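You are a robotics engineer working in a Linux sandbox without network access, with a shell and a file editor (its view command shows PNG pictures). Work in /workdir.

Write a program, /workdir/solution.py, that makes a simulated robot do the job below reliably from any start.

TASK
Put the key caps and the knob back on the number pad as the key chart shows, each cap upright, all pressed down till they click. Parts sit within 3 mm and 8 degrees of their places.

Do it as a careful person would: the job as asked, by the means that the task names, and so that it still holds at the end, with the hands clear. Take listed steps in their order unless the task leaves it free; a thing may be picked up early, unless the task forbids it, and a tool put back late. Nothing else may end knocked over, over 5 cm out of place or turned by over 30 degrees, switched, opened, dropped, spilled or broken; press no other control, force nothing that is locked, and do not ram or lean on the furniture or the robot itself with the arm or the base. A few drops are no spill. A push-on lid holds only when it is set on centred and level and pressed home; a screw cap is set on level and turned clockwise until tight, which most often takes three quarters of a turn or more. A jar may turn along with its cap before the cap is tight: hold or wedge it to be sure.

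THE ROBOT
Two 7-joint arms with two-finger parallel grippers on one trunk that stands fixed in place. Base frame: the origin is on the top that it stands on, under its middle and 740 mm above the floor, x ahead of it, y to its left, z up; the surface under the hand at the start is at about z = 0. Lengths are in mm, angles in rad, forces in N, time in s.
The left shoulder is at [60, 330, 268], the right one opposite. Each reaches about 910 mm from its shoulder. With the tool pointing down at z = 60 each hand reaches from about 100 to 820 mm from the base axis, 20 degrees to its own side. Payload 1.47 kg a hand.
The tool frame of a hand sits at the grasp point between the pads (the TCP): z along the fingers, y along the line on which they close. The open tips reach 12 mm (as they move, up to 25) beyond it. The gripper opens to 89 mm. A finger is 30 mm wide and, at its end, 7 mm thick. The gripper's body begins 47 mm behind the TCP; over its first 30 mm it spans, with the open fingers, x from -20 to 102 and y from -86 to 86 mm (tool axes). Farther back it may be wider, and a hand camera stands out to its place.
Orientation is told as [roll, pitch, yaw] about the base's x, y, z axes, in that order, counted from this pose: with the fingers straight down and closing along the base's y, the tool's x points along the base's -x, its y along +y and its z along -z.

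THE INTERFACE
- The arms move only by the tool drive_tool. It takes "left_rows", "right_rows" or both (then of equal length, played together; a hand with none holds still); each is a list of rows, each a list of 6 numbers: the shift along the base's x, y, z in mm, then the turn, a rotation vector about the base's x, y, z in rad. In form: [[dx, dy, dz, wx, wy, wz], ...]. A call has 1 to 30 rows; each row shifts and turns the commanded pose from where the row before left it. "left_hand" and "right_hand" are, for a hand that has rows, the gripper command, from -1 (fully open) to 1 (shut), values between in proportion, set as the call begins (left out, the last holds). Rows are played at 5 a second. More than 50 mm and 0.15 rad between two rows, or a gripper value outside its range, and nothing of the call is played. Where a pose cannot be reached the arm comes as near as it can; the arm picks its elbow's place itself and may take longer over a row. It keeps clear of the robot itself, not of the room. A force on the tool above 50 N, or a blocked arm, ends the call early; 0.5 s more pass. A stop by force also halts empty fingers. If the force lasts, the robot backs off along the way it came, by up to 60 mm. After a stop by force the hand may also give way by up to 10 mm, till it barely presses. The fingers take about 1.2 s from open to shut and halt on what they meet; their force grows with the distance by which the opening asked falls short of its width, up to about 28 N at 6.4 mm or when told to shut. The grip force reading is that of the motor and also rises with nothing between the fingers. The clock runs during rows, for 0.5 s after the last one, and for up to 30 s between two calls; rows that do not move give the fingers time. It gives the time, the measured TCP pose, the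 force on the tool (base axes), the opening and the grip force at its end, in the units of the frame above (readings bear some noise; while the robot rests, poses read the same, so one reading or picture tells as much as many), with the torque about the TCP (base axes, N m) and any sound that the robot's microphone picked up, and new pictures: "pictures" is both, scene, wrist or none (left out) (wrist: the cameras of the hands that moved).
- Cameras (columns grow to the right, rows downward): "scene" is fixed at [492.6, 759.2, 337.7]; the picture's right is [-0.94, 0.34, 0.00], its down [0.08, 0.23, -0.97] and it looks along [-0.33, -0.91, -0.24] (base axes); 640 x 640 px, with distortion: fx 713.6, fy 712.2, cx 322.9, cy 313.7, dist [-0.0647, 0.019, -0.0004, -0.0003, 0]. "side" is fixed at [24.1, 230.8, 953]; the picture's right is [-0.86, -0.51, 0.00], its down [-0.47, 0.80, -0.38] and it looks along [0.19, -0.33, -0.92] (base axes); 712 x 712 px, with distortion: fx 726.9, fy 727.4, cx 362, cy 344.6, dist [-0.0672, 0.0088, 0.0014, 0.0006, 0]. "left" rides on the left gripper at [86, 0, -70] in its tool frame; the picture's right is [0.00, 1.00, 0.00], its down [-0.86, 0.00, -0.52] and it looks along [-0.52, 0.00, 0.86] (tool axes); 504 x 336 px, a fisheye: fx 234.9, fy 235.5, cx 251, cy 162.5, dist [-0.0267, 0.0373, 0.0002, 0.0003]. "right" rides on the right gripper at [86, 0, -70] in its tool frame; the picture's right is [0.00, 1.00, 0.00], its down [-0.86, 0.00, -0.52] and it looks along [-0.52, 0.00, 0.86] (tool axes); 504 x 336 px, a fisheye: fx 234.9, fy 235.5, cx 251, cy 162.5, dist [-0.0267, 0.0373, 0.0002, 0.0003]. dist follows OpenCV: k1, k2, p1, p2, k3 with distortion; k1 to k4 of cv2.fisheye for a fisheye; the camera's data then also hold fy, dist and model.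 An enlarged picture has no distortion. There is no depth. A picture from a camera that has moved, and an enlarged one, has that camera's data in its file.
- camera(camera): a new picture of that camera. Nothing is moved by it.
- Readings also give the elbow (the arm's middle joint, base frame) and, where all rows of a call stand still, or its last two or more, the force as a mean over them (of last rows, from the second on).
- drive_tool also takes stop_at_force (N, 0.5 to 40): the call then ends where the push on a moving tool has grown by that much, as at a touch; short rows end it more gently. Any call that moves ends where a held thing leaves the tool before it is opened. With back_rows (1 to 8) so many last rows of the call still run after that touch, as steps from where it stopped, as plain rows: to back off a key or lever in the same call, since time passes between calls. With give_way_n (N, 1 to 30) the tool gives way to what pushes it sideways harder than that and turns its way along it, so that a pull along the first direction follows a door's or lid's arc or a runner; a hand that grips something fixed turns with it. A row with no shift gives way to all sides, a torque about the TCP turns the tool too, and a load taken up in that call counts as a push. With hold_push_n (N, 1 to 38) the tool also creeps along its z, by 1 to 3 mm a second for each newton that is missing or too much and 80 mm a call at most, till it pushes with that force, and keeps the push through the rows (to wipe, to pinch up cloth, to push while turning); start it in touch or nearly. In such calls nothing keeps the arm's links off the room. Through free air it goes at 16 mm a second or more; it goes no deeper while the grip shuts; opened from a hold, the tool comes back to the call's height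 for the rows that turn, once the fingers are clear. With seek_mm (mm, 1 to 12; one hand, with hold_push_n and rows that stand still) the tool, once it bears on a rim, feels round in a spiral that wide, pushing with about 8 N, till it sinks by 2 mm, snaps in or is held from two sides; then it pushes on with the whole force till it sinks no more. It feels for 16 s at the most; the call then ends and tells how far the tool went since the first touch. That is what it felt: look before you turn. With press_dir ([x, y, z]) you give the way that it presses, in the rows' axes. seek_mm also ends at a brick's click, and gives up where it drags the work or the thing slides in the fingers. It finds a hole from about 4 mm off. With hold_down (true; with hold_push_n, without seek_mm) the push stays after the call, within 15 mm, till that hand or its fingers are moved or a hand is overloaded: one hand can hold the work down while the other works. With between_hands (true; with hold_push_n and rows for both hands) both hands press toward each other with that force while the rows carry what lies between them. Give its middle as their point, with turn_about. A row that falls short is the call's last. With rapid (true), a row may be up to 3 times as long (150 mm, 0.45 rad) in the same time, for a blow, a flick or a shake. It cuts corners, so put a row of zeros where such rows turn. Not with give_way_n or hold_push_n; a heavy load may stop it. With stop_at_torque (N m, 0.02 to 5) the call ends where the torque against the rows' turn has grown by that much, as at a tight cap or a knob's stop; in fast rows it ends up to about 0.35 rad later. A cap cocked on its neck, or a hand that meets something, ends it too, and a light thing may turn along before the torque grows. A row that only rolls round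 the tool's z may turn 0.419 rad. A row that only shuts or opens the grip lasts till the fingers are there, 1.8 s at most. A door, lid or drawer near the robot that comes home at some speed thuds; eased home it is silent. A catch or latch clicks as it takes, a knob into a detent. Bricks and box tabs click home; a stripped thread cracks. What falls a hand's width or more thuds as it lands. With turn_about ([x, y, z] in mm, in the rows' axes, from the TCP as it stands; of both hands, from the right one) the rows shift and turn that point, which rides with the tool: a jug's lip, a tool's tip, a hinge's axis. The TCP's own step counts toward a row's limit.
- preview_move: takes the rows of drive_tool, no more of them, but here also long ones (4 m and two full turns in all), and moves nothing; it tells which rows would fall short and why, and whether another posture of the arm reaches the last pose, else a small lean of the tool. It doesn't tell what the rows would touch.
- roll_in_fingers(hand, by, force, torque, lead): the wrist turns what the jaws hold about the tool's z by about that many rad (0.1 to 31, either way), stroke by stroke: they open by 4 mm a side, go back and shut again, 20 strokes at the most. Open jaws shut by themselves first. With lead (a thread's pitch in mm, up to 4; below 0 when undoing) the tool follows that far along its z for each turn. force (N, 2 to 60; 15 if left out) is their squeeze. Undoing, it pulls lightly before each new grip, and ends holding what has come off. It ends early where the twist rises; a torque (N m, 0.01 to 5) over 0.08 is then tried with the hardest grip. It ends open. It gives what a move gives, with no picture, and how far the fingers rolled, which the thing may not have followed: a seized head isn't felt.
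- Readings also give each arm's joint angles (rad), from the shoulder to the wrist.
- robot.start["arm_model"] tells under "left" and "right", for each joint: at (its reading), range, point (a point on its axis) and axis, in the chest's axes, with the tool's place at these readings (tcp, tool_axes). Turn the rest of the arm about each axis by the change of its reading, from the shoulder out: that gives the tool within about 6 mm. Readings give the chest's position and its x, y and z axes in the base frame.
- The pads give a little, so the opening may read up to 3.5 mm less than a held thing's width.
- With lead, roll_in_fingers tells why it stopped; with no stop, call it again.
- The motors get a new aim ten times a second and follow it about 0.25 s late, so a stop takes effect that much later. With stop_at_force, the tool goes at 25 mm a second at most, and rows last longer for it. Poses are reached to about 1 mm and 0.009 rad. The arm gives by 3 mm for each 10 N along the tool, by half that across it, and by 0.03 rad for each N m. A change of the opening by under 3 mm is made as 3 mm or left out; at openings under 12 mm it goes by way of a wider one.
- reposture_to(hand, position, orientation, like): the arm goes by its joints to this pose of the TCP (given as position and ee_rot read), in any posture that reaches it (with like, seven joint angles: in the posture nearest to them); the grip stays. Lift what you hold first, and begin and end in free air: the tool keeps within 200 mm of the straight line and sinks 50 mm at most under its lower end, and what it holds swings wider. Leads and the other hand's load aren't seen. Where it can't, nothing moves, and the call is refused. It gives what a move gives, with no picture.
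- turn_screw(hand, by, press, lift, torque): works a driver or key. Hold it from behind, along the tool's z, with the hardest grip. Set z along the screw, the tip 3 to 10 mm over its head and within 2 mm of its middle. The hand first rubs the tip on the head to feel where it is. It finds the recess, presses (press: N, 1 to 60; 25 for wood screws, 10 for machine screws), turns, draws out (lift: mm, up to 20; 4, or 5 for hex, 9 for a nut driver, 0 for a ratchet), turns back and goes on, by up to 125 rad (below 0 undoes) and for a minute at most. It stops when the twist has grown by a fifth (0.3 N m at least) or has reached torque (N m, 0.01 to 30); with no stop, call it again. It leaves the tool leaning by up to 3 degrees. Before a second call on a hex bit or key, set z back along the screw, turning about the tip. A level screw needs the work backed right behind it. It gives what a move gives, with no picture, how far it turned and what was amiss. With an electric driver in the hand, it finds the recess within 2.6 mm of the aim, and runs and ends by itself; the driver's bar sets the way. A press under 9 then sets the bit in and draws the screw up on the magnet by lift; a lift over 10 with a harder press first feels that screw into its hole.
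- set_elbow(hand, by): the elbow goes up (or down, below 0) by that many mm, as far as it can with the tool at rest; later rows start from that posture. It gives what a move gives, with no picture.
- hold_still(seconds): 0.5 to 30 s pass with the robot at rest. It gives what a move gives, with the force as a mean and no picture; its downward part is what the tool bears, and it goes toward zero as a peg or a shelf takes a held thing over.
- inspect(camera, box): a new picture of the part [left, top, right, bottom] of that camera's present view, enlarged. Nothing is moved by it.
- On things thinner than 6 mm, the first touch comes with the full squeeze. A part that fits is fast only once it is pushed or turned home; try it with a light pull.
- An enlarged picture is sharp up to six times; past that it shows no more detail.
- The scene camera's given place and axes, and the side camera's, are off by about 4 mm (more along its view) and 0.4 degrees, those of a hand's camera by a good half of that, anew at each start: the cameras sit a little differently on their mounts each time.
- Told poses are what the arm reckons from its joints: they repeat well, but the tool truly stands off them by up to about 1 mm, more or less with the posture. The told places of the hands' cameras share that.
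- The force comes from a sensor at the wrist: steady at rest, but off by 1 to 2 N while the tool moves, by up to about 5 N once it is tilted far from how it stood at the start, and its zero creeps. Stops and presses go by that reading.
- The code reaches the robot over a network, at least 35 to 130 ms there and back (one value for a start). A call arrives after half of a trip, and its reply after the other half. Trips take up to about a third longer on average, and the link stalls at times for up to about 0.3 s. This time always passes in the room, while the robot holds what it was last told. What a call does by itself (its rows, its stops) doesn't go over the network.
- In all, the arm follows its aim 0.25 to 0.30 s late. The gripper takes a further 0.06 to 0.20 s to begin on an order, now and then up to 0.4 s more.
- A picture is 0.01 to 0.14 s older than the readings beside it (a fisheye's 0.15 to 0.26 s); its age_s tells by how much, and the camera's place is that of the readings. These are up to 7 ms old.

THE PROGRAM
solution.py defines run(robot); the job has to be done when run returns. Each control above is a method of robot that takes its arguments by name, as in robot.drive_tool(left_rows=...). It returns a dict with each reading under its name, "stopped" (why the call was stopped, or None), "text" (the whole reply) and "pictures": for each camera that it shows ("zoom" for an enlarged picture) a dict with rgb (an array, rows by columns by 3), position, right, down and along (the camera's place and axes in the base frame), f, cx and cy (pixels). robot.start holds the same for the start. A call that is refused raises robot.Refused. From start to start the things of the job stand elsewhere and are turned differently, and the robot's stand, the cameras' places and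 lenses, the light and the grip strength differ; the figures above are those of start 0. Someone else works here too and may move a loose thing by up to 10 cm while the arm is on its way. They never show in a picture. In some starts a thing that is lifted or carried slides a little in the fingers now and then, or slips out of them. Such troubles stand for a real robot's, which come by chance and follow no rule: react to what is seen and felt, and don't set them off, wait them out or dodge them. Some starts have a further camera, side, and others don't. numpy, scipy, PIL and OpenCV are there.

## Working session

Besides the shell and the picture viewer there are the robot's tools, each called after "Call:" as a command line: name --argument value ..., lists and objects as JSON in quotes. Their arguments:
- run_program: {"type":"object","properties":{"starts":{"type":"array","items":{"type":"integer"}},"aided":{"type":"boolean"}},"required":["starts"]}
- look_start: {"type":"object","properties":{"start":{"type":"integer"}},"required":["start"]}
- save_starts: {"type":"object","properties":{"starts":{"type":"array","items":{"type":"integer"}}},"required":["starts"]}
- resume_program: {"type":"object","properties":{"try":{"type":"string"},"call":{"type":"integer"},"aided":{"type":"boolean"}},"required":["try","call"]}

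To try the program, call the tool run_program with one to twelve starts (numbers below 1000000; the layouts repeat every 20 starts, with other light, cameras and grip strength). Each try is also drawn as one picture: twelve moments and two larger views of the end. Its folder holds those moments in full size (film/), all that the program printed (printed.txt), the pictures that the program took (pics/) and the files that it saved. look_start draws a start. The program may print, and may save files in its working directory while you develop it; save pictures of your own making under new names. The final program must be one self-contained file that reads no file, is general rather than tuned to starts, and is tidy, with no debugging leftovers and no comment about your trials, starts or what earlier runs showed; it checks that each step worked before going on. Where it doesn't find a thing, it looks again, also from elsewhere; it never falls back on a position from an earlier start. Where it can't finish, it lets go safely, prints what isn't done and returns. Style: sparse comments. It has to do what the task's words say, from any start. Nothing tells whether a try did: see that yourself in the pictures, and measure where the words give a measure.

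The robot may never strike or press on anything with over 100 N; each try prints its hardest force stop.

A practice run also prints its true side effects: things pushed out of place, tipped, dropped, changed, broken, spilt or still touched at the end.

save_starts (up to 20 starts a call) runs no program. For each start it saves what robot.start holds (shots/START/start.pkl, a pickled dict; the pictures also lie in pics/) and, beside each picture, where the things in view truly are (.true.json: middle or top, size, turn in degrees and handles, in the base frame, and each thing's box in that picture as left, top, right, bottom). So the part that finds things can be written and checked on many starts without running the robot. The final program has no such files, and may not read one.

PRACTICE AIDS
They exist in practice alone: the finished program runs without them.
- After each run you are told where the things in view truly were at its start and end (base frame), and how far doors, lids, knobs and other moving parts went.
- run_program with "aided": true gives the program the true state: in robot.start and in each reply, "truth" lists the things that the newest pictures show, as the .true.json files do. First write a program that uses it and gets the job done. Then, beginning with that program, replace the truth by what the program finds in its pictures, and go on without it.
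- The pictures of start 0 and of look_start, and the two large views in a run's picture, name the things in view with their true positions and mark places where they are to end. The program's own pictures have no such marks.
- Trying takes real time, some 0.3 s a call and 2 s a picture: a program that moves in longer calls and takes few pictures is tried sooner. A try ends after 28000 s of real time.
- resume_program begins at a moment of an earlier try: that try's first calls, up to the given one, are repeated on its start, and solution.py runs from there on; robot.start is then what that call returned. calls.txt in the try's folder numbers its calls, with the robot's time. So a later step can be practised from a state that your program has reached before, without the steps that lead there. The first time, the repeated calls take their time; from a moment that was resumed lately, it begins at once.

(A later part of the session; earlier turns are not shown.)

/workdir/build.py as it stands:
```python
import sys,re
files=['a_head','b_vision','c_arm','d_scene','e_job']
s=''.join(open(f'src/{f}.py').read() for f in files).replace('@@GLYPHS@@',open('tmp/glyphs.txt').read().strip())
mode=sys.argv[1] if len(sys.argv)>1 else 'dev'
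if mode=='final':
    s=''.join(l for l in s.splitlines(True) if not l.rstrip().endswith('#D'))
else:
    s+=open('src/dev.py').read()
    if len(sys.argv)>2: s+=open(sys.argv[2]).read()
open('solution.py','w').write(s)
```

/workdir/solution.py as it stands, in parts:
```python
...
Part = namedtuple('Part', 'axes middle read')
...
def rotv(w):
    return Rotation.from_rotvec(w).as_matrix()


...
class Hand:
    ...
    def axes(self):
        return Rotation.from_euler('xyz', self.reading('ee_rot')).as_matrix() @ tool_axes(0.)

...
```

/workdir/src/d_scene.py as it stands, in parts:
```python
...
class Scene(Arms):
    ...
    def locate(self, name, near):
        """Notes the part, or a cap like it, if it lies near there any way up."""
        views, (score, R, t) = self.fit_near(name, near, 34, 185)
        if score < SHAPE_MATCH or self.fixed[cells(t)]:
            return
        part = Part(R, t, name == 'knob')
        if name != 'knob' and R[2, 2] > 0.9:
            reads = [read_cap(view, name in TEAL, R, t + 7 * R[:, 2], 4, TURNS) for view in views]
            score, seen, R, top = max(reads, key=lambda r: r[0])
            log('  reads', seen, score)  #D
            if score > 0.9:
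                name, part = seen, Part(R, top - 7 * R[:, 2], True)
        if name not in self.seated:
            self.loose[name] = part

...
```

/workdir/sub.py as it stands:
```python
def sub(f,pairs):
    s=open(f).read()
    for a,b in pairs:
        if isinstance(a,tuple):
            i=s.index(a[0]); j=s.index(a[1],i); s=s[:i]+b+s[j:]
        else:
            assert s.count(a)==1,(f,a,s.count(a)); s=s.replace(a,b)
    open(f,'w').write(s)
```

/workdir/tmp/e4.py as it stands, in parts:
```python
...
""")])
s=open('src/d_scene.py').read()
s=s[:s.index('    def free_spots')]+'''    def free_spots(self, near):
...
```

```bash
cd /workdir && cat src/a_head.py src/c_arm.py
```

```text
"""Puts the key caps and the knob back on the number pad. Lengths are in mm, angles in rad."""
import base64
import zlib
from collections import Counter, namedtuple
from contextlib import suppress
from itertools import product

import cv2
import numpy as np
from scipy.optimize import least_squares, linear_sum_assignment, minimize
from scipy.sparse.csgraph import dijkstra
from scipy.spatial.distance import cdist
from scipy.spatial.transform import Rotation

# A cap's or the pad's own axes: x to the right of the lettering, y toward its top.
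PITCH = 19.2
USUAL_CELLS = {
    'Esc': (0, 3.156), 'Num': (0, 2), '/': (1, 2), 'x': (2, 2), '-': (3, 2),
    '7': (0, 1), '8': (1, 1), '9': (2, 1), '4': (0, 0), '5': (1, 0), '6': (2, 0),
    '1': (0, -1), '2': (1, -1), '3': (2, -1), 'Del': (2, -2),
    '+': (3, 0.5), 'Enter': (3, -1.5), '0': (0.5, -2), 'knob': (3, 3.156)}
USUAL = {n: np.array([(c - 1.5) * PITCH, r * PITCH, 0]) for n, (c, r) in USUAL_CELLS.items()}
CAPS = [n for n in USUAL if n != 'knob']
TEAL = ('+', 'Enter', '0')
SIZE = {n: np.array([18., 18, 14]) for n in CAPS}
SIZE.update({'+': np.array([18, 37.2, 14]), 'Enter': np.array([18, 37.2, 14]),
             '0': np.array([37.2, 18, 14]), 'knob': np.array([16., 16, 18])})
PAD_SIZE, PAD_MIDDLE = np.array([96., 142]), np.array([0, 6.2, 0])
COLOUR = {n: 'yellow' if n == 'knob' else 'teal' if n in TEAL else 'cream' for n in USUAL}
TAPER = 1.7
PLATE_Z, HOUSING_Z, SEAT_Z, STEM_Z, STEM_TIP_Z, SHAFT_TIP_Z = 14, 17, 18.1, 19.8, 22.1, 29
CARD_LEFT, CARD_RIGHT, CARD_HIGH, CARD_LEAN = -109, 313, 300, 0.525
DIAGRAM_UP, DIAGRAM_SCALE = 137, 1.947

# The lettering of CAPS: 26 x 36 pixels each, 3 pixels a mm, 8 grey levels.
GLYPHS = """
@@GLYPHS@@
"""

CAMERA_AT = np.array([86., 0, -70])
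CAMERA_AXES = np.array([[0, 1, 0], [-0.8548, 0, -0.519], [-0.519, 0, 0.8548]]).T
UP = np.array([0, 0, 1.])
RES = 6


# A part's pose; read says that its lettering was seen, so that the axes are its own.
Part = namedtuple('Part', 'axes middle read')


class Trouble(Exception):
    """A step didn't work out."""


class Fatal(Exception):
    """The job can't go on."""


def rotv(w):
    return Rotation.from_rotvec(w).as_matrix()


def rotz(a):
    return rotv(np.multiply.outer(a, UP))


def rotvec(R):
    return Rotation.from_matrix(R).as_rotvec()


def heading(R):
    return np.arctan2(R[1, 0], R[0, 0])


def wrap(a):
    return (a + np.pi) % (2 * np.pi) - np.pi


def tool_axes(yaw, pitch=0.):
    return rotz(yaw) @ rotv(np.multiply.outer(pitch + np.pi, [0, 1, 0]))


def at_height(p, z):
    return np.array([p[0], p[1], z], float)


def grid(half_x, half_y, res):
    x, y = (np.arange(-round(h * res), round(h * res) + 1) / res for h in (half_x, half_y))
    u, v = np.meshgrid(x, -y)
    return np.stack([u, v, 0 * u], -1)


def box_points(middle, half, counts=(2, 2, 2)):
    steps = [np.linspace(m - h, m + h, n) for m, h, n in zip(middle, half, counts)]
    return np.stack(np.meshgrid(*steps), -1).reshape(-1, 3)


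def box_distance(points, middle, half):
    d = abs(points - middle) - half
    return np.linalg.norm(np.maximum(d, 0), axis=-1) + np.minimum(d.max(-1), 0)


def blur(image, sigma):
    return cv2.GaussianBlur(np.ascontiguousarray(image, np.float32), (0, 0), sigma)


def swell(image, by):
    return cv2.dilate(image.astype(np.float32), cv2.getStructuringElement(cv2.MORPH_ELLIPSE, (2 * by + 1,) * 2))


def look_up(image, pixels, mode=cv2.INTER_LINEAR):
    pixels = pixels.astype(np.float32)
    return cv2.remap(image, pixels[..., 0], pixels[..., 1], mode).astype(np.float32)


def unit_rows(a):
    a = a - a.mean(-1, keepdims=True)
    return a / (np.linalg.norm(a, axis=-1, keepdims=True) + 1e-6)


# ---------------------------------------------------------------- the arms

# Spheres round the right arm, upright with all joints at 0: link, from, to, radius, count.
LINKS = [(0, (0, 0, 20), (0, 0, 80), 65, 3), (0, (0, 0, 120), (0, 0, 220), 52, 4),
         (1, (0, 0, 268), (0, 75, 268), 50, 2),
         (2, (0, 80, 310), (0, 70, 400), 48, 3), (2, (0, 0, 410), (0, 0, 410), 48, 1),
         (3, (0, 0, 460), (52, -65, 561), 50, 3), (4, (52, 0, 561), (52, 60, 561), 48, 2),
         (4, (20, 50, 620), (-25, 10, 740), 46, 3), (4, (20, -30, 620), (-25, -10, 740), 46, 3),
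         (5, (-25, 0, 790), (-25, -20, 903), 45, 3), (5, (-25, 35, 830), (-25, 55, 903), 40, 2),
         (6, (-63, 0, 903), (-101, 0, 903), 45, 2), (6, (-101, 0, 945), (-101, 0, 990), 45, 2)]
# Spheres round the gripper, in tool axes: middle and radius.
GRIPPER = np.array([(x, side * y, z, r) for side in (1, -1) for x, y, z, r in (
    (8, 22, 15, 7), (-8, 22, 15, 7), (0, 33, -9, 16), (0, 53, -47, 16), (0, 22, -77, 34), (0, 14, -124, 40))]
    + [(-42, 0, -122, 22), (87, 0, -76, 22), (62, 0, -98, 14)], float)
JOINT_LOW = np.array([-2.6, -1.7, -2.5, 0.5, -2.5, -1.3, -2.5])
JOINT_HIGH = np.array([2.6, 1.7, 2.5, 2.85, 2.5, 2.7, 2.5])


def tip_reach(gap):
    """How far the finger tips stand beyond the TCP at this opening."""
    return np.sqrt(53 ** 2 - ((gap - 19) / 2) ** 2) - 28


def gripper_points(span, gap):
    """Points on the gripper at this opening, and on the fingers' way as they close to span; in tool axes."""
    tip, outside = tip_reach(span), gap / 2 + 7
    finger = np.r_[box_points([0, outside / 2 + span / 4, tip - 15], [15, outside / 2 - span / 4, 15], (11, 5, 6)),
                   box_points([0, outside + 5, tip - 23], [8, 0, 17], (5, 1, 6)),
                   box_points([0, outside + 12, tip - 42], [15, 12, 0], (6, 5, 1))]
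    return np.r_[finger, finger * [1, -1, 1], box_points([41, 0, -47], [61, 55, 0], (18, 16, 1))]


class Model:
    """Kinematics of one arm, for many postures at a time."""

    def __init__(self, start, side):
        told = start['arm_model'][side]
        chest, origin = np.array(start['chest axes']), np.array(start['chest position'])
        self.at = np.array(told['at'])
        self.point = np.array(told['point']) @ chest + origin
        self.axis = np.array(told['axis']) @ chest
        self.axis /= np.linalg.norm(self.axis, axis=1, keepdims=True)
        self.tcp = np.array(told['tcp']) @ chest + origin
        self.tool = rotv(rotvec((np.array(told['tool_axes']) @ chest).T))
        self.base = at_height(self.point[0], 0)
        R, t = self.frames(np.zeros((1, 7)))
        balls = [(k, (self.base + p * [1, -np.sign(self.base[1]), 1] - t[0, k]) @ R[0, k], r)
                 for k, a, b, r, n in LINKS for p in np.linspace(a, b, n)]
        balls += [(7, self.tcp + self.tool @ g[:3], g[3]) for g in GRIPPER]
        self.link, self.middle, self.radius = (np.array(column) for column in zip(*balls))

    def frames(self, q):
        turns = rotv((self.axis * (q - self.at)[..., None]).reshape(-1, 3)).reshape(-1, 7, 3, 3)
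        R, t = np.tile(np.eye(3), (len(q), 8, 1, 1)), np.zeros((len(q), 8, 3))
        for i in range(7):
            R[:, i + 1] = R[:, i] @ turns[:, i]
            t[:, i + 1] = t[:, i] + (R[:, i] - R[:, i + 1]) @ self.point[i]
        return R, t

    def pose(self, q):
        R, t = self.frames(q)
        return R[:, 7] @ self.tcp + t[:, 7], R[:, 7] @ self.tool

    def spheres(self, q):
        R, t = self.frames(q)
        return np.einsum('nsij,sj->nsi', R[:, self.link], self.middle) + t[:, self.link]

    def step(self, q, p, axes, free=np.ones(7)):
        """The least joint motion toward a pose, as the arm itself makes it."""
        R, t = self.frames(q)
        tcp = R[:, 7] @ self.tcp + t[:, 7]
        axis = np.einsum('nkij,kj->nki', R[:, :7], self.axis)
        arm = tcp[:, None] - np.einsum('nkij,kj->nki', R[:, :7], self.point) - t[:, :7]
        J = np.concatenate([np.cross(axis, arm) / 1000, axis], -1) * free[:, None]
        miss = np.c_[(p - tcp) / 1000, rotvec(axes @ (R[:, 7] @ self.tool).transpose(0, 2, 1))]
        dq = (J @ np.linalg.solve(J.transpose(0, 2, 1) @ J + 1e-5 * np.eye(6), miss[..., None]))[..., 0]
        return q + dq / np.maximum(1, abs(dq).max(1, keepdims=True) / 0.7)

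    def bearing(self, p):
        return np.arctan2(p[..., 1] - self.base[1], p[..., 0] - self.base[0])

    def solve(self, p, axes, swivel):
        """Postures with the third joint at swivel, and whether they reach the poses."""
        q = np.tile([0, 0.1, 0, 2.0, 0, 1.04, 0], (len(p), 1))
        q[:, 0], q[:, 2] = np.sign(self.axis[0, 2]) * self.bearing(p) - swivel, swivel
        roll = self.pose(q)[1].transpose(0, 2, 1) @ axes
        q[:, 6] = np.arctan2(roll[:, 1, 0], roll[:, 0, 0]) * np.sign(self.axis[6] @ self.tool[:, 2])
        for _ in range(12):
            q = self.step(q, p, axes, np.array([1, 1, 0, 1, 1, 1, 1.]))
        return wrap(q), np.linalg.norm(self.pose(q)[0] - p, axis=1) < 0.5

    def twist(self, start, yaw, end, end_yaw):
        """The turn from yaw to end_yaw that doesn't pass the last joint's stop."""
        a, b = self.bearing(start), self.bearing(end)
        return b + (end_yaw - b) % (2 * np.pi) - a - (yaw - a) % (2 * np.pi)


class Hand:
    """Moves, touches and pictures of one arm."""

    def __init__(self, robot, side):
        self.robot, self.side = robot, side
        self.model = Model(robot.start, side)
        self.reply = robot.start
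        self.wood = table_tint(View(robot.start['pictures'][side]))
        self.offset = np.zeros(3)
        self.touches, self.levels, self.trail, self.refused = [], [], [], []
        self.gauged = self.clicked = False
        self.held, self.asked = None, 89

    def reading(self, name):
        return np.array(self.reply[f'{self.side}_{name}'], float)

    @property
    def position(self):
        return self.reading('position')

    @property
    def axes(self):
        return Rotation.from_euler('xyz', self.reading('ee_rot')).as_matrix() @ tool_axes(0.)

    @property
    def yaw(self):
        return self.reading('ee_rot')[2]

    @property
    def pitch(self):
        return self.reading('ee_rot')[1]

    @property
    def joints(self):
        return self.reading('joint angles')

    @property
    def gap(self):
        return float(self.reading('finger_gap'))

    @property
    def tips(self):
        return self.position[2] - tip_reach(self.gap)

    @property
    def table(self):
        """The height of the table as this arm reckons it."""
        return float(np.median(self.touches)) if self.touches else 0.

    @property
    def pad_level(self):
        """The same, under the pad."""
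        return float(np.median(self.levels[-5:])) if self.levels else self.table

    @property
    def load(self):
        """The held part in the base frame; held has it in tool axes."""
        return self.held._replace(axes=self.axes @ self.held.axes, middle=self.position + self.axes @ self.held.middle)

    @load.setter
    def load(self, part):
        self.held = part._replace(axes=self.axes.T @ part.axes, middle=(part.middle - self.position) @ self.axes)

    def note(self, reply):
        """Takes in a move's reply; tells why the move was stopped."""
        self.reply = reply
        self.clicked |= any(line.startswith('heard') and ('snap' in line or 'click' in line)
                            for line in self.reply['text'].splitlines())
        if (self.reply['stopped'] and 'as was asked' not in self.reply['stopped']) or 'heard' in self.reply['text']:  #D
            log('   ', [l[:120] for l in self.reply['text'].splitlines() if l.startswith(('heard', 'stopped'))], self.position)  #D
        if self.held and ('left the tool' in (self.reply['stopped'] or '') or self.gap < self.asked + 1):
            self.held = None
            raise Trouble('it slipped out of the fingers')
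        return self.reply['stopped']

    def drive(self, rows, gap=None, **options):
        if gap is not None:
            self.asked = gap
            options[f'{self.side}_hand'] = float(np.clip(1 - 2 * gap / 88.7, -1, 1))
        for i in range(0, len(rows), 30):
            options[f'{self.side}_rows'] = np.array(rows[i:i + 30], float).tolist()
            try:
                if self.note(self.robot.drive_tool(**options)):
                    break
            except self.robot.Refused as refusal:
                raise Trouble(refusal) from refusal
        return self.reply['stopped']

    def move(self, p, turn=None, pitch=0., gap=None, pace=30, **options):
        """A straight move; with turn, the tool also yaws by that much and goes to that pitch."""
        shift, swing = np.asarray(p, float) - self.position, 0 if turn is None else np.hypot(turn, pitch - self.pitch)
        count = int(np.ceil(max(1, np.linalg.norm(shift) / pace, swing / 0.12)))
        rows = np.zeros((count + 1, 6))
        rows[:-1, :3] = shift / count
        if turn is not None:
            axes = tool_axes(self.yaw + np.linspace(0, turn, count + 1), np.linspace(self.pitch, pitch, count + 1))
            axes[0] = self.axes
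            turns = rotvec(axes[1:] @ axes[:-1].transpose(0, 2, 1))
            rows[:-1, 3:] = turns / np.maximum(1, np.linalg.norm(turns, axis=1, keepdims=True) / 0.145)
        if self.drive(rows, gap, **options):
            raise Trouble(self.reply['stopped'])
        if 'out of reach' in self.reply['text'] and np.linalg.norm(self.position - p) > 4:
            raise Trouble('the arm fell short')

    def rise(self, z, gap=None, pace=30):
        if self.position[2] < z - 1:
            self.move(at_height(self.position, z), gap=gap, pace=pace)
        elif gap is not None:
            self.grip(gap)

    def grip(self, gap):
        self.drive(np.zeros((2 + int(abs(gap - self.gap) / 12), 6)), gap)

    def take(self, part, gap, widest):
        self.grip(gap)
        if not gap + 1.4 < self.gap < widest:
            raise Trouble('the grip missed')
        self.load = part

    def release(self, by=7):
        self.held = None
        self.grip(self.gap + by)

    def feel_down(self, slow, fast=0.):
        """Sinks by at most fast + slow, till the tool touches something."""
        steps = []
        for way, pace in ((fast, 4), (slow, 0.7)):
            count = int(np.ceil(way / pace))
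            steps += [[0, 0, -way / count, 0, 0, 0] for _ in range(count)]
        return self.drive(steps + [[0] * 6], stop_at_force=3)

    def reposture(self, q):
        """Goes to a posture, unless the robot finds no way there."""
        start, (p, axes) = self.joints, (a[0] for a in self.model.pose(q[None]))
        angles = Rotation.from_matrix(axes @ tool_axes(0.).T).as_euler('xyz')
        try:
            stopped = self.note(self.robot.reposture_to(hand=self.side, position=p.tolist(),
                                                        orientation=angles.tolist(), like=q.tolist()))
        except self.robot.Refused:
            log('   refused', self.side, self.joints, q)  #D
            self.refused.append((start, q))
            return False
        self.trail.append(start)
        if abs(self.joints - q).max() > 0.45 and q is not PARKED:  #D
            log('   reposture off', q, self.joints)  #D
        if stopped or np.linalg.norm(self.position - p) > 10:
            raise Trouble(stopped or 'the arm fell short')
        return True

    def look(self):
        return View(self.robot.camera(camera=self.side)['pictures'][self.side], self.offset, self.wood)

    def zoom(self, points):
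        """An enlarged picture that takes in the points."""
        right, down, along = (self.axes @ CAMERA_AXES).T
        lens = View(dict(self.robot.start['pictures'][self.side], right=right, down=down, along=along,
                         position=self.position + self.axes @ CAMERA_AT), self.offset)
        u = lens.project(np.reshape(points, (-1, 3)))
        size = np.array(lens.rgb.shape[1::-1])
        half = int(np.clip(np.ptp(u, axis=0).max() / 2 + 1, 42, size.min() // 2))
        middle = np.clip(np.round((u.min(0) + u.max(0)) / 2), half, size - half)
        box = [int(b) for b in np.r_[middle - half, middle + half]]
        return View(self.robot.inspect(camera=self.side, box=box)['pictures']['zoom'], self.offset, self.wood)
```

```bash
cd /workdir && cat src/b_vision.py; cat src/dev.py; cat brief.sh
```

```text
# ---------------------------------------------------------------- seeing

MAP = grid(400, 550, 1) + [300, 0, 14]


def cells(points):
    """The rows and the columns of points on the map."""
    return tuple(np.clip(np.round(d), 0, n - 1).astype(int) for d, n in zip(
        (MAP[0, 0, 1] - points[..., 1], points[..., 0] - MAP[0, 0, 0]), MAP.shape))


class View:
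    """A hand camera's picture; offset corrects the camera's place, in tool axes, and wood is the table's tint."""

    def __init__(self, picture, offset=np.zeros(3), wood=np.zeros(2)):
        self.rgb, self.wood = np.array(picture['rgb'], order='C'), wood
        self.R = np.array([picture['right'], picture['down'], picture['along']], float).T
        self.tool = self.R @ CAMERA_AXES.T
        self.eye = np.array(picture['position'], float) + self.tool @ offset
        self.focal = np.array([picture['f'], picture.get('fy', picture['f'])])
        self.centre = np.array([picture['cx'], picture['cy']])
        self.fisheye = picture['dist'] if picture.get('model') == 'fisheye' else None

    def project(self, points):
        c = (np.asarray(points, float) - self.eye) @ self.R
        if self.fisheye is None:
            return c[..., :2] / np.maximum(c[..., 2:], 1e-3) * self.focal + self.centre
        r = np.linalg.norm(c[..., :2], axis=-1, keepdims=True) + 1e-9
        t = np.arctan2(r, c[..., 2:])
        t = t * (1 + sum(k * t ** (2 * i + 2) for i, k in enumerate(self.fisheye)))
        return c[..., :2] / r * t * self.focal + self.centre

    def sample(self, points):
        return look_up(self.rgb, self.project(points))

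    def shows(self, points, margin=0):
        u = self.project(points)
        return np.all((u >= margin) & (u < np.array(self.rgb.shape[1::-1]) - 1 - margin), axis=-1)

    def before_fingers(self, points, slope=0.82):
        ray = (points - self.eye) @ self.tool
        return -ray[..., 0] < slope * ray[..., 2]

    def slide(self, points, z):
        """The points at height z on the lines of sight through points."""
        ray = points - self.eye
        return self.eye + ray * (z - self.eye[2]) / ray[..., 2:]

    def tints(self, rgb):
        """The logarithms of red and of blue over green, less those of the table."""
        logs = np.log(rgb + 3)
        return np.moveaxis(logs[..., ::2] - logs[..., 1:2] - self.wood, -1, 0)

    def colours(self, rgb, ground=255):
        """Where rgb has each of the parts' colours; ground is the blue of the background."""
        red, blue = self.tints(rgb)
        return {'teal': red < -0.55, 'yellow': (blue < -0.5) & (red > -0.35),
                'cream': (rgb[..., 2] > 1.5 * ground + 4) & (red > -0.45) & (blue > -0.2)}


def table_tint(view):
    points = grid(140, 300, 0.2) + [250, 0, 0]
    return np.median(view.tints(view.sample(points))[:, view.shows(points, 5) & view.before_fingers(points)], axis=1)


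def find_wall(view):
    """The y at which the table ends on the robot's right."""
    points = grid(80, 140, 0.5) + [380, -610, 0]
    red, blue = view.tints(view.sample(points))
    return points[np.argmax(np.r_[np.median(red - blue, axis=1)[:-1] < -0.2, True]), 0, 1]


TURNS = np.radians(np.arange(0, 360, 10))
SHAPE_MATCH = 0.54
FACE = grid(9, 9, RES)
LEGEND = (abs(FACE[..., 0]) <= 6) & (abs(FACE[..., 1]) <= 6.2)


def make_templates():
    raw = zlib.decompress(base64.b85decode(''.join(GLYPHS.split())))
    glyphs = np.frombuffer(raw, np.uint8).reshape(len(CAPS), 26, 36).astype(np.float32) / 7
    u, v = FACE[..., 0].astype(np.float32), FACE[..., 1].astype(np.float32)
    bar = np.clip((4.2 - abs(u)) * RES + 0.5, 0, 1) * np.clip((0.63 - abs(v + 4.76)) * RES + 0.5, 0, 1)
    return {n: cv2.remap(g, u * 3 + 17.5, (5.5 - v) * 3, cv2.INTER_CUBIC)
            + blur(bar, 0.6) * (1 if n in TEAL else 0.87) for n, g in zip(CAPS, glyphs)}


TEMPLATE = make_templates()
COARSE = {n: unit_rows(blur(t, 3)[18:-18:3, 18:-18:3].ravel()) for n, t in TEMPLATE.items()}


def ink(rgb, teal, res):
    """Contrast of thin strokes against the face that they are printed on."""
    disc = cv2.getStructuringElement(cv2.MORPH_ELLIPSE, (int(3.6 * res) | 1,) * 2)
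    grey = rgb @ np.float32([0.35, 0.55, 0.1]) if teal else rgb[..., 1]
    face = cv2.morphologyEx(blur(grey, 0.25 * res), cv2.MORPH_OPEN if teal else cv2.MORPH_CLOSE, disc)
    return (grey - face if teal else face - grey) / (face + 4)


def search_legend(view, names, R, t, reach, turns=(0.,)):
    """For each name (all of one colour) the best (score, name, axes, place), best first."""
    half = 8 + 1.42 * (6 + reach)
    image = blur(ink(view.sample(grid(half, half, 4) @ R.T + t), names[0] in TEAL, 4), 1.4)
    patch, shifts = grid(6 + reach, 6 + reach, 2), grid(reach, reach, 2).reshape(-1, 3)
    templates = np.array([COARSE[n] for n in names]).T
    scores = []
    for a in turns:
        turned = look_up(image, patch @ rotz(a).T * [4, -4, 0] + len(image) // 2)
        windows = np.lib.stride_tricks.sliding_window_view(turned, (25, 25)).reshape(-1, 625)
        scores.append(unit_rows(windows) @ templates)
    scores = np.array(scores)
    found = []
    for i, name in enumerate(names):
        a, s = np.unravel_index(np.argmax(scores[..., i]), scores.shape[:2])
        axes = R @ rotz(turns[a])
        found.append((scores[a, s, i], name, axes, t + axes @ shifts[s]))
    return sorted(found, key=lambda f: -f[0])


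def fit_legend(view, name, R, t, tilt=1e-4, rise=1e-3):
    """Refines the pose of a cap's top; tilt and rise say how far it may leave its plane."""
    points, moved, score = FACE[LEGEND], np.zeros(6), 0.
    prior = np.array([3, 3, rise, tilt, tilt, 0.2]) ** -2.
    for sigma in (0.7, 0.5, 0.3, 0.3, 0.25, 0.25):
        image = blur(ink(view.sample(FACE @ R.T + t), name in TEAL, RES), sigma * RES)
        model = blur(TEMPLATE[name], sigma * RES)
        seen, wanted = unit_rows(image[LEGEND]), unit_rows(model[LEGEND])
        score = seen @ wanted
        if score < 0.2:
            break
        mean = (image / image[LEGEND].std() + model / model[LEGEND].std()) / (2 * len(points) ** 0.5)
        down, right = (g[LEGEND] for g in np.gradient(mean, 1 / RES))
        ray = points - (view.eye - t) @ R
        slope = np.stack([right, -down, (down * ray[:, 1] - right * ray[:, 0]) / ray[:, 2]], 1)
        J = np.c_[slope, np.cross(points, slope)]
        J -= J.mean(0) + np.outer(wanted, wanted @ J)
        miss = wanted - seen
        weight = len(points) / ((3 * np.linalg.norm(miss) + 0.06) * sigma * RES) ** 2
        step = np.linalg.solve(J.T @ J * weight + np.diag(prior), J.T @ miss * weight - prior * moved)
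        moved += step
        R, t = R @ rotv(step[3:]), t + R @ step[:3]
    return score, name, R, t


def read_cap(view, teal, R, t, reach, turns=(0.,)):
    """(score, name, axes, place) of the legend that fits best near t."""
    names = [n for n in CAPS if (n in TEAL) == teal]
    rough = search_legend(view, names, R, t, reach, turns)
    fits = [fit_legend(view, *f[1:]) for f in rough[:4] if f[0] > max(0.5, rough[0][0] - 0.15)]
    return max(fits, key=lambda f: f[0], default=(0., None, R, t))


def blobs(mask, points, res):
    """(area, middle) of each patch of the mask."""
    count, labels = cv2.connectedComponents(mask.astype(np.uint8))
    sizes = np.bincount(labels.ravel()) / res ** 2
    return [(sizes[k], points[labels == k].mean(0)) for k in range(1, count) if sizes[k] > 5]


def find_knob(view, top, reach):
    """The middle of an upright knob's top near top, mostly from its side, since the top may glare."""
    points, local = grid(reach + 28, reach + 28, 3) + top, grid(28, 28, 3)
    yellow = view.colours(blur(view.sample(points), 1.5))['yellow']
    rings = top - np.linspace(0, SIZE['knob'][2], 9)[:, None] * UP
    outside = [np.linalg.norm(view.slide(local + top, ring[2]) - ring, axis=-1) - SIZE['knob'][0] / 2 for ring in rings]
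    body, rim = (np.min(outside, 0) < 0) * (0.3 + (outside[0] > 0)), abs(np.min(outside, 0) - 2) < 2
    scores = cv2.matchTemplate(np.float32(yellow), np.float32(body / body.sum() - rim / rim.sum()), cv2.TM_CCORR)
    seen = grid(reach, reach, 3).reshape(-1, 3)[np.argmax(scores)]
    log('  knob', scores.max(), seen)  #D
    return top + seen if scores.max() > 0.45 and abs(seen).max() < reach else None


def scan_table(view, points, shown):
    """Which of the points, 1 mm apart, aren't bare table, and the (colour, place) of what may be parts."""
    rgb = view.sample(points)
    rgb[~shown] = np.median(rgb[shown], axis=0)
    rgb = blur(rgb, 0.7)
    masks = view.colours(rgb, cv2.medianBlur(rgb[..., 2].astype(np.uint8), 57))
    red, blue = view.tints(rgb)
    foreign = np.any([red - blue < -0.32, red > 0.35, *masks.values()], axis=0)
    seeds = []
    for colour, size in (('cream', 13), ('teal', 19), ('yellow', 13)):
        mask = cv2.morphologyEx(masks[colour].astype(np.uint8), cv2.MORPH_CLOSE, np.ones((size // 6 * 2 + 1,) * 2))
        labels = cv2.connectedComponents(mask)[1]
        density = blur(mask * (np.bincount(labels.ravel()) < 7 * size ** 2)[labels], 0.35 * size)
        while density.max() > 0.5:
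            seeds.append((colour, points.reshape(-1, 3)[np.argmax(density)]))
            density[np.linalg.norm(points - seeds[-1][1], axis=-1) < size] = 0
    return foreign, seeds


def surface_points(name):
    """Points on a part's blank faces and on its edges, each with the normals of the faces that meet there."""
    half = SIZE[name] / 2
    if name == 'knob':
        ring, steps = rotz(np.arange(10) * np.pi / 5)[:, :, 0], (0.5,)
        foot, top, socket, blank = ring * half, ring * half, ring * 3.5, ring * 3.5
    else:
        ring, steps = np.array([[1, 1, 0], [-1, 1, 0], [-1, -1, 0], [1, -1, 0]]), (0.14, 0.5, 0.86)
        foot, top, socket, blank = ring * half, ring * (half - TAPER), ring * 2.9, ring * (half - 3.3)
    foot, top, socket, blank = foot - half * UP, top + half * UP, socket - half * UP, blank + half * UP
    sides = np.cross(np.roll(foot, -1, 0) - foot, top - foot)
    sides /= np.linalg.norm(sides, axis=1, keepdims=True)
    faces, edges = [], []
    for k, side in enumerate(sides):
        for s in steps:
            a, b, c = (p[k] + s * (p[(k + 1) % len(p)] - p[k]) for p in (foot, top, socket))
            faces += [(a + h * (b - a), side, side) for h in (0.14, 0.5, 0.86)]
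            faces += [(a + 0.3 * (c - a), -UP, -UP), (blank[k], UP, UP)]
            edges += [(a, side, -UP), (b, side, UP), (c, -UP, -UP)]
            if name != 'knob':
                edges.append((foot[k] + s * (top[k] - foot[k]), side, sides[k - 1]))
    return np.array(faces + edges), len(faces)


def fit_shape(views, name, middle, reach, height_at, count=3000):
    """The (score, axes, middle) of a part that lies any way up within reach, by breeding random poses."""
    points, blanks = surface_points(name)
    rng, evidence = np.random.default_rng(0), []
    for view in views:
        res = view.focal[0] / np.linalg.norm(view.eye - middle)
        rgb = blur(view.rgb, 0.25 * res)
        slope = np.hypot(*np.gradient(np.log(rgb.mean(-1) + 6))) * res
        edge = slope ** 2 / (slope ** 2 + 0.15 ** 2)
        match = view.colours(rgb, np.percentile(rgb[..., 2], 30))[COLOUR[name]]
        evidence.append((view, res, match * (1 if name == 'knob' else 1 - edge), edge))
    t = middle + rng.uniform(-1, 1, (count // 10, 200, 3)) * reach
    score = sum(look_up(blur(face, 3 * res), view.project(t)) for view, res, face, _ in evidence)
    t = t.reshape(-1, 3)[np.argsort(-score * (t[..., 2] > height_at(t) + 3), axis=None)[:count]]
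    R, quarters = rotv(rng.normal(size=(count, 3)) * 9), Rotation.create_group('O').as_matrix()
    for sigma in np.geomspace(2.2, 0.3, 14):
        p, *normals = (points[:, i] @ R.transpose(0, 2, 1) for i in range(3))
        p += t[:, None]
        sums = np.full((2, count, len(points)), 1e-6)
        for view, res, face, edge in evidence:
            ray = (view.eye - t)[..., None] / np.linalg.norm(view.eye - middle)
            # Faces that look up are the well lit ones.
            weight = np.maximum(*(np.clip(4 * (n @ ray)[..., 0], 0, 1) * (0.2 + n[..., 2].clip(0)) for n in normals))
            u = view.project(p)
            sums[0] += weight * np.c_[look_up(blur(face, sigma * res), u[:, :blanks]),
                                      look_up(blur(edge, sigma * res), u[:, blanks:])]
            sums[1] += weight
        on_faces, on_edges = (np.divide(*part.sum(2)) for part in np.split(sums, [blanks], 2))
        gaps = p[..., 2] - height_at(p)
        score = np.sqrt(on_faces * on_edges) - 0.1 * (-1.5 - gaps).clip(0).mean(1) - 0.02 * (gaps.min(1) - 3).clip(0)
        order = np.argsort(-score)
        best = score[order[0]], R[order[0]], t[order[0]]
        parents, size = order[(rng.random(count) ** 3 * count / 8).astype(int)], 1.4 * sigma * rng.random((count, 1))
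        t = t[parents] + rng.normal(size=(count, 3)) * size
        R = rotv(rng.normal(size=(count, 3)) * size / 8) @ R[parents]
        R[::3] = R[::3] @ quarters[rng.integers(len(quarters), size=len(R[::3]))]
    return best


def find_outline(foreign):
    """The middle and the yaw, up to a half turn, of the patch on the map that is most like the pad."""
    image, points, best = blur(foreign, 1)[::2, ::2], grid(104, 104, 0.5), (-1,)
    for yaw in np.arange(0, np.pi, 0.04):
        d = box_distance((points @ rotz(yaw))[..., :2], 0, PAD_SIZE / 2)
        inside, ring = d < 0, (d > 0) & (d < 12)
        scores = cv2.filter2D(image, -1, inside / inside.sum() - 0.5 * ring / ring.sum())
        if scores.max() > best[0]:
            best = scores.max(), MAP[::2, ::2].reshape(-1, 3)[np.argmax(scores)], yaw
    log('outline', *best)  #D
    return best[1:] if best[0] > 0.6 else None


def find_stems(view, t, reach):
    """The bare stems within reach of t, the nearest first."""
    points = grid(reach + 5, reach + 5, 5) + t
    rgb = blur(view.sample(points), 1)
    red = rgb[..., 0] - rgb[..., 1:].max(-1) > 0.4 * (rgb[..., 0] + 10)
    stems = [m for area, m in blobs(red, points, 5) if 7 < area < 40 and np.linalg.norm(m - t) < reach]
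    return sorted(stems, key=lambda m: np.linalg.norm(m - t))


def pad_marks(view, pad, places, seated, reach):
    """For the bare stems and seated caps in view: where each is on the pad, and the line of sight to it."""
    R, marks = rotz(pad[3]), {}
    for name in CAPS:
        local = places[name] + UP * (SEAT_Z + SIZE[name][2] if name in seated else STEM_Z)
        t = pad[:3] + R @ local
        if not view.shows(t, 20):
            continue
        if name in seated:
            score, seen, _, t = read_cap(view, name in TEAL, R, t, reach)
            t = t if seen == name and score > 0.88 else None
        else:
            t = next(iter(find_stems(view, t, reach)), None)
        if t is not None:
            marks[name] = local, t - view.eye
    return marks


def fit_pad(view, pad, marks, spread):
    """Fits the pad's [x, y, z, yaw], the last two within about spread; also names the marks that agree."""
    if not marks:
        return pad, []
    model, rays = (np.array(column) for column in zip(*marks.values()))

    def misses(v):
        d = model @ rotz(v[3]).T + v[:3] - view.eye
        return d[:, :2] - rays[:, :2] * d[:, 2:] / rays[:, 2:]

    guess = pad - np.r_[np.median(misses(pad), axis=0), 0, 0]
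    fit = least_squares(lambda v: np.r_[misses(v).ravel(), 0.25 * (v - pad)[2:] / spread], guess,
                        loss='soft_l1', f_scale=0.3, x_scale=[1, 1, 1, 0.02]).x
    return fit, [n for n, e in zip(marks, misses(fit)) if np.linalg.norm(e) < 1.2]


def card_axes(yaw, lean=CARD_LEAN):
    return rotz(yaw) @ rotv([np.pi / 2 - lean, 0, 0])


def find_chart(view):
    """The key chart's (score, [x, y, yaw, lean, lift]); x, y is the point of its foot under the diagram."""
    res = 0.2
    points = grid(110, 150, res) + [0, 150, 0]
    local = (points - [0, DIAGRAM_UP, 0]) / DIAGRAM_SCALE
    model = np.full(points.shape, 200, np.float32)
    model[np.all(abs(local - PAD_MIDDLE)[..., :2] < PAD_SIZE / 2, -1)] = 55, 60, 70
    for name, place in USUAL.items():
        colour = (200, 160, 25) if name == 'knob' else (30, 125, 120) if name in TEAL else (170, 160, 140)
        model[np.all(abs(local - place)[..., :2] < SIZE[name][:2] / 2 - 0.5, -1)] = colour
    model = blur(model, 0.7)

    def picture(v, where):
        return blur(view.sample((where + [0, v[4], 0]) @ card_axes(v[2], v[3]).T + [v[0], v[1], 0]), 0.7)

    def match(image):
        return cv2.matchTemplate(image, model, cv2.TM_CCOEFF_NORMED)[0]

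    strip, best = grid(510, 150, res) + [0, 150, 0], (-1, None)
    for x in range(350, 680, 10):
        for yaw in np.arange(-0.5, 0.51, 0.1) - np.pi / 2:
            scores = match(picture([x, 0, yaw, CARD_LEAN, 0], strip))
            if scores.max() > best[0]:
                foot = np.array([x, 0, 0]) + rotz(yaw)[:, 0] * (np.argmax(scores) / res - 400)
                best = scores.max(), np.array([foot[0], foot[1], yaw, CARD_LEAN, 0])
    simplex = best[1] + np.r_[np.zeros((1, 5)), np.diag([5, 5, 0.05, 0.03, 3])]
    fit = minimize(lambda v: -match(picture(v, points))[0] + (v[4] / 100) ** 2, best[1], method='Nelder-Mead',
                   options={'initial_simplex': simplex, 'maxfev': 300})
    return -fit.fun, fit.x


def diagram_points(chart, local):
    card = np.asarray(local) * DIAGRAM_SCALE + [0, DIAGRAM_UP + chart[4], 0]
    return card @ card_axes(chart[2], chart[3]).T + [chart[0], chart[1], 0]


def read_chart(view, chart):
    """The mean match, and the place on the pad that the chart gives each part."""
    scores = np.full((len(CAPS), len(CAPS)), -1.)
    for i, cell in enumerate(CAPS):
        alike = [n for n in CAPS if np.array_equal(SIZE[n], SIZE[cell])]
        for scale in (1.1, 1.2, 1.3):
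            axes = card_axes(chart[2], chart[3]) * DIAGRAM_SCALE * scale
            for score, name, _, _ in search_legend(view, alike, axes, diagram_points(chart, USUAL[cell]), 2):
                scores[i, CAPS.index(name)] = max(score, scores[i, CAPS.index(name)])
    cells, caps = linear_sum_assignment(scores + 0.1 * np.eye(len(CAPS)), maximize=True)
    return scores[cells, caps].mean(), dict(USUAL, **{CAPS[n]: USUAL[CAPS[c]] for c, n in zip(cells, caps)})




np.set_printoptions(precision=2, suppress=True, linewidth=200)
def log(*a):
    with open('log.txt', 'a') as f:
        print(*[round(float(x), 3) if isinstance(x, (float, np.floating)) else x for x in a], file=f)
#!/bin/bash
# non-routine lines of the runs given
for d in "$@"; do echo "##### $d"; grep -v -E "^    [0-9A-Za-z+/-]+ [01]\.|heard: snap|^  (table|pad \[|held|set \(0, 0\)|stands [0-9A-Za-z+/-]+ 0.9|press.*True|look .* 0.9|knob held)|^gauge |^== [^ ]+ fit (left|right) [0-9]\.|^   route" $(find $d -name log.txt) $d/printed.txt -h | sed -E 's/array\(//g; s/np\.float(32|64)//g; s/ +/ /g; s/, 14\. \]\)/]/g' | cut -c1-${W:-170}; done
```

```bash
cd /workdir && python3 - <<'EOF'
from sub import sub
sub('src/b_vision.py', [
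 ("SHAPE_MATCH = 0.54\n", "QUARTER_TURNS = Rotation.create_group('O').as_matrix()\nSHAPE_MATCH = 0.54\n"),
 ("    R, quarters = rotv(rng.normal(size=(count, 3)) * 9), Rotation.create_group('O').as_matrix()\n", "    R = rotv(rng.normal(size=(count, 3)) * 9)\n"),
 ("R[::3] @ quarters[rng.integers(len(quarters), size=len(R[::3]))]", "R[::3] @ QUARTER_TURNS[rng.integers(len(QUARTER_TURNS), size=len(R[::3]))]"),
])
sub('src/d_scene.py', [
 ("        part = Part(R, t, name == 'knob')\n        if name != 'knob' and R[2, 2] > 0.9:\n",
  "        part = Part(R, t, name == 'knob')\n        R = max(R @ QUARTER_TURNS, key=lambda axes: axes[2, 2])\n        if name != 'knob' and R[2, 2] > 0.9:\n"),
])
EOF
python3 build.py final && wc solution.py && awk 'length>120' solution.py | wc -l && python3 -c "
import ast,sys
ast.parse(open('solution.py').read())
import solution; print('ok')" && grep -n -E "#|log\(|open\(" solution.py | grep -v -E "^[0-9]+:[^ #]{100,}" | cut -c1-160; python3 -m pyflakes solution.py 2>&1 | head
```

```text
 1597  9795 79403 solution.py
0
ok
15:# A cap's or the pad's own axes: x to the right of the lettering, y toward its top.
35:# The lettering of CAPS: 26 x 36 pixels each, 3 pixels a mm, 8 grey levels.
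37:c-rk-iFWHa2sHxa|NrA*k!588Jef>R-)nT*o;10!5MoE#w!e13F=9yT$G{k~@11RAnBJC&TWj#}QZOeajdfDeH&9=3d%ys91
39:kF&gaRKj0}1KuALz?te*llsoE$<pD8sgW$1fg@+0=<MecxS6dWtc*Q%o}{Yx)aKBpHx~xOHT94C}M>4|NhzMG|#$J?%|??l7
40:V_rZ2P)nQxnrefJ!hsLRvw#K?Si7<j<Qn>;XP7M@~6b)5`1Cr>eAkz@s;mMn`I7$$w&H4IKo2eB*q0${%L6~tF$cY29<@V;Z
41:^@x+8yR#06-H5XpMklN{*WV%4|g=O`3EbFr*ziTJ>!m{X>3XcRqf0ox@gV7)`1wMD&W2GmMQ!F%WdInO=^hA5W%L#HwM3917
42:1{t89LIx;@xExke-)hVeP9`9OFlV5#Xh=YlFEI#CzJwtC;NS~zxL>s72XsNkzP|N4-an9T1_t(f9sGY{G|gVdSL*+i(o9mIp
44:#|int*0?FJuzgr>vF82z10+5Qnr217mj6{C4|Kn07N4=K_}LhKGe@RoGA%0gsqAmNPueT@Mvr7sl8c#S(kV!!QRKIuWW6EHi
45:MhVOKHLTpQo+dyCdJ*B+@EE#4v&)(d>ru*3qTPpN99rXoOEROc*bo>ll*3=PsP*NZ?SWrRkt#hcm*6zcM#gFV`>Qy?Jp2zRp
46:DisytfMpMg;2^g*mXXFv*-JP^p9AeI`;KW5Wb|ExQV<Lyxz{s!aB^MkxgnI#qBN@PSSvEuFF`Yj|JqbC^hEWpSG_KWj=qY|M
49:vp2Y918>xVdkEZ$dZm(Cb9@S{`;Gp9?Vy^TN4!ssn`9_l!3vUc1{1_otB@uA31T#JOK^s2`7eFD0l+e!3*6@upMFAB$;d<QJ
51:uq;MEJ_qznOXEFlqXX&Y*i=(Qty65fVStiL9!#oOSK2B^L6&Te9%rVAZ-0PP27xQy4#lBmszyi19Fk&9t1V*9lH3rB-bt3&?
55:=H=rGXZ9T;>xV5}kxM{ZyV^CL#>g_nCJxwP9N=hr8u>DR!|=i3?gC(kiV^Y`s$N{AWPf^-29J?GV-7Otx;muVjPgQgAh-#d(
57:(W9GrPN%OckCgtby*OEb+jsm1{~USc2c=me)W-%HbiaZrIw9eYJPxgP)vPC?e#9{&`tH_wa7nb<c>}*qYHr629IBfa4~7C!P
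58:l<-d;iLR|E81<*4sAC)YpZlzV^#lSYAN3v7<P>Ko*W|zjcviWxj8W%B~%bMhX-aGC6v~bFA~;@`VeTzTW{D>>fzuUB);k@wZ
59:WBljmvX`ORf7-9f`8q#^^g_XA6(>0LghI7pb_0!S(sWrI{C=Ra<%-ZBNeEEp@GzG3`yy`Ii{nv)&Eo{8{!Q$t!0sDc)1)qjy
69:# A part's pose; read says that its lettering was seen, so that the axes are its own.
143:# ---------------------------------------------------------------- seeing
193:        logs = np.log(rgb + 3)
365:        slope = np.hypot(*np.gradient(np.log(rgb.mean(-1) + 6))) * res
379:            # Faces that look up are the well lit ones.
505:# ---------------------------------------------------------------- the arms
507:# Spheres round the right arm, upright with all joints at 0: link, from, to, radius, count.
515:# Spheres round the gripper, in tool axes: middle and radius.
762:# ---------------------------------------------------------------- keeping clear
769:GUARD = 12  # the robot won't bring its own links close together
913:# ---------------------------------------------------------------- finding things
1124:        # Seated caps that are plainly seen are blanked out, so as not to be taken for it.
1176:# ---------------------------------------------------------------- the job
1435:        # The fingers may land on the neighbours before the cap is all the way down.
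1575:        # The knob goes last: it would be in the fingers' way.
python3.13: No module named pyflakes
```

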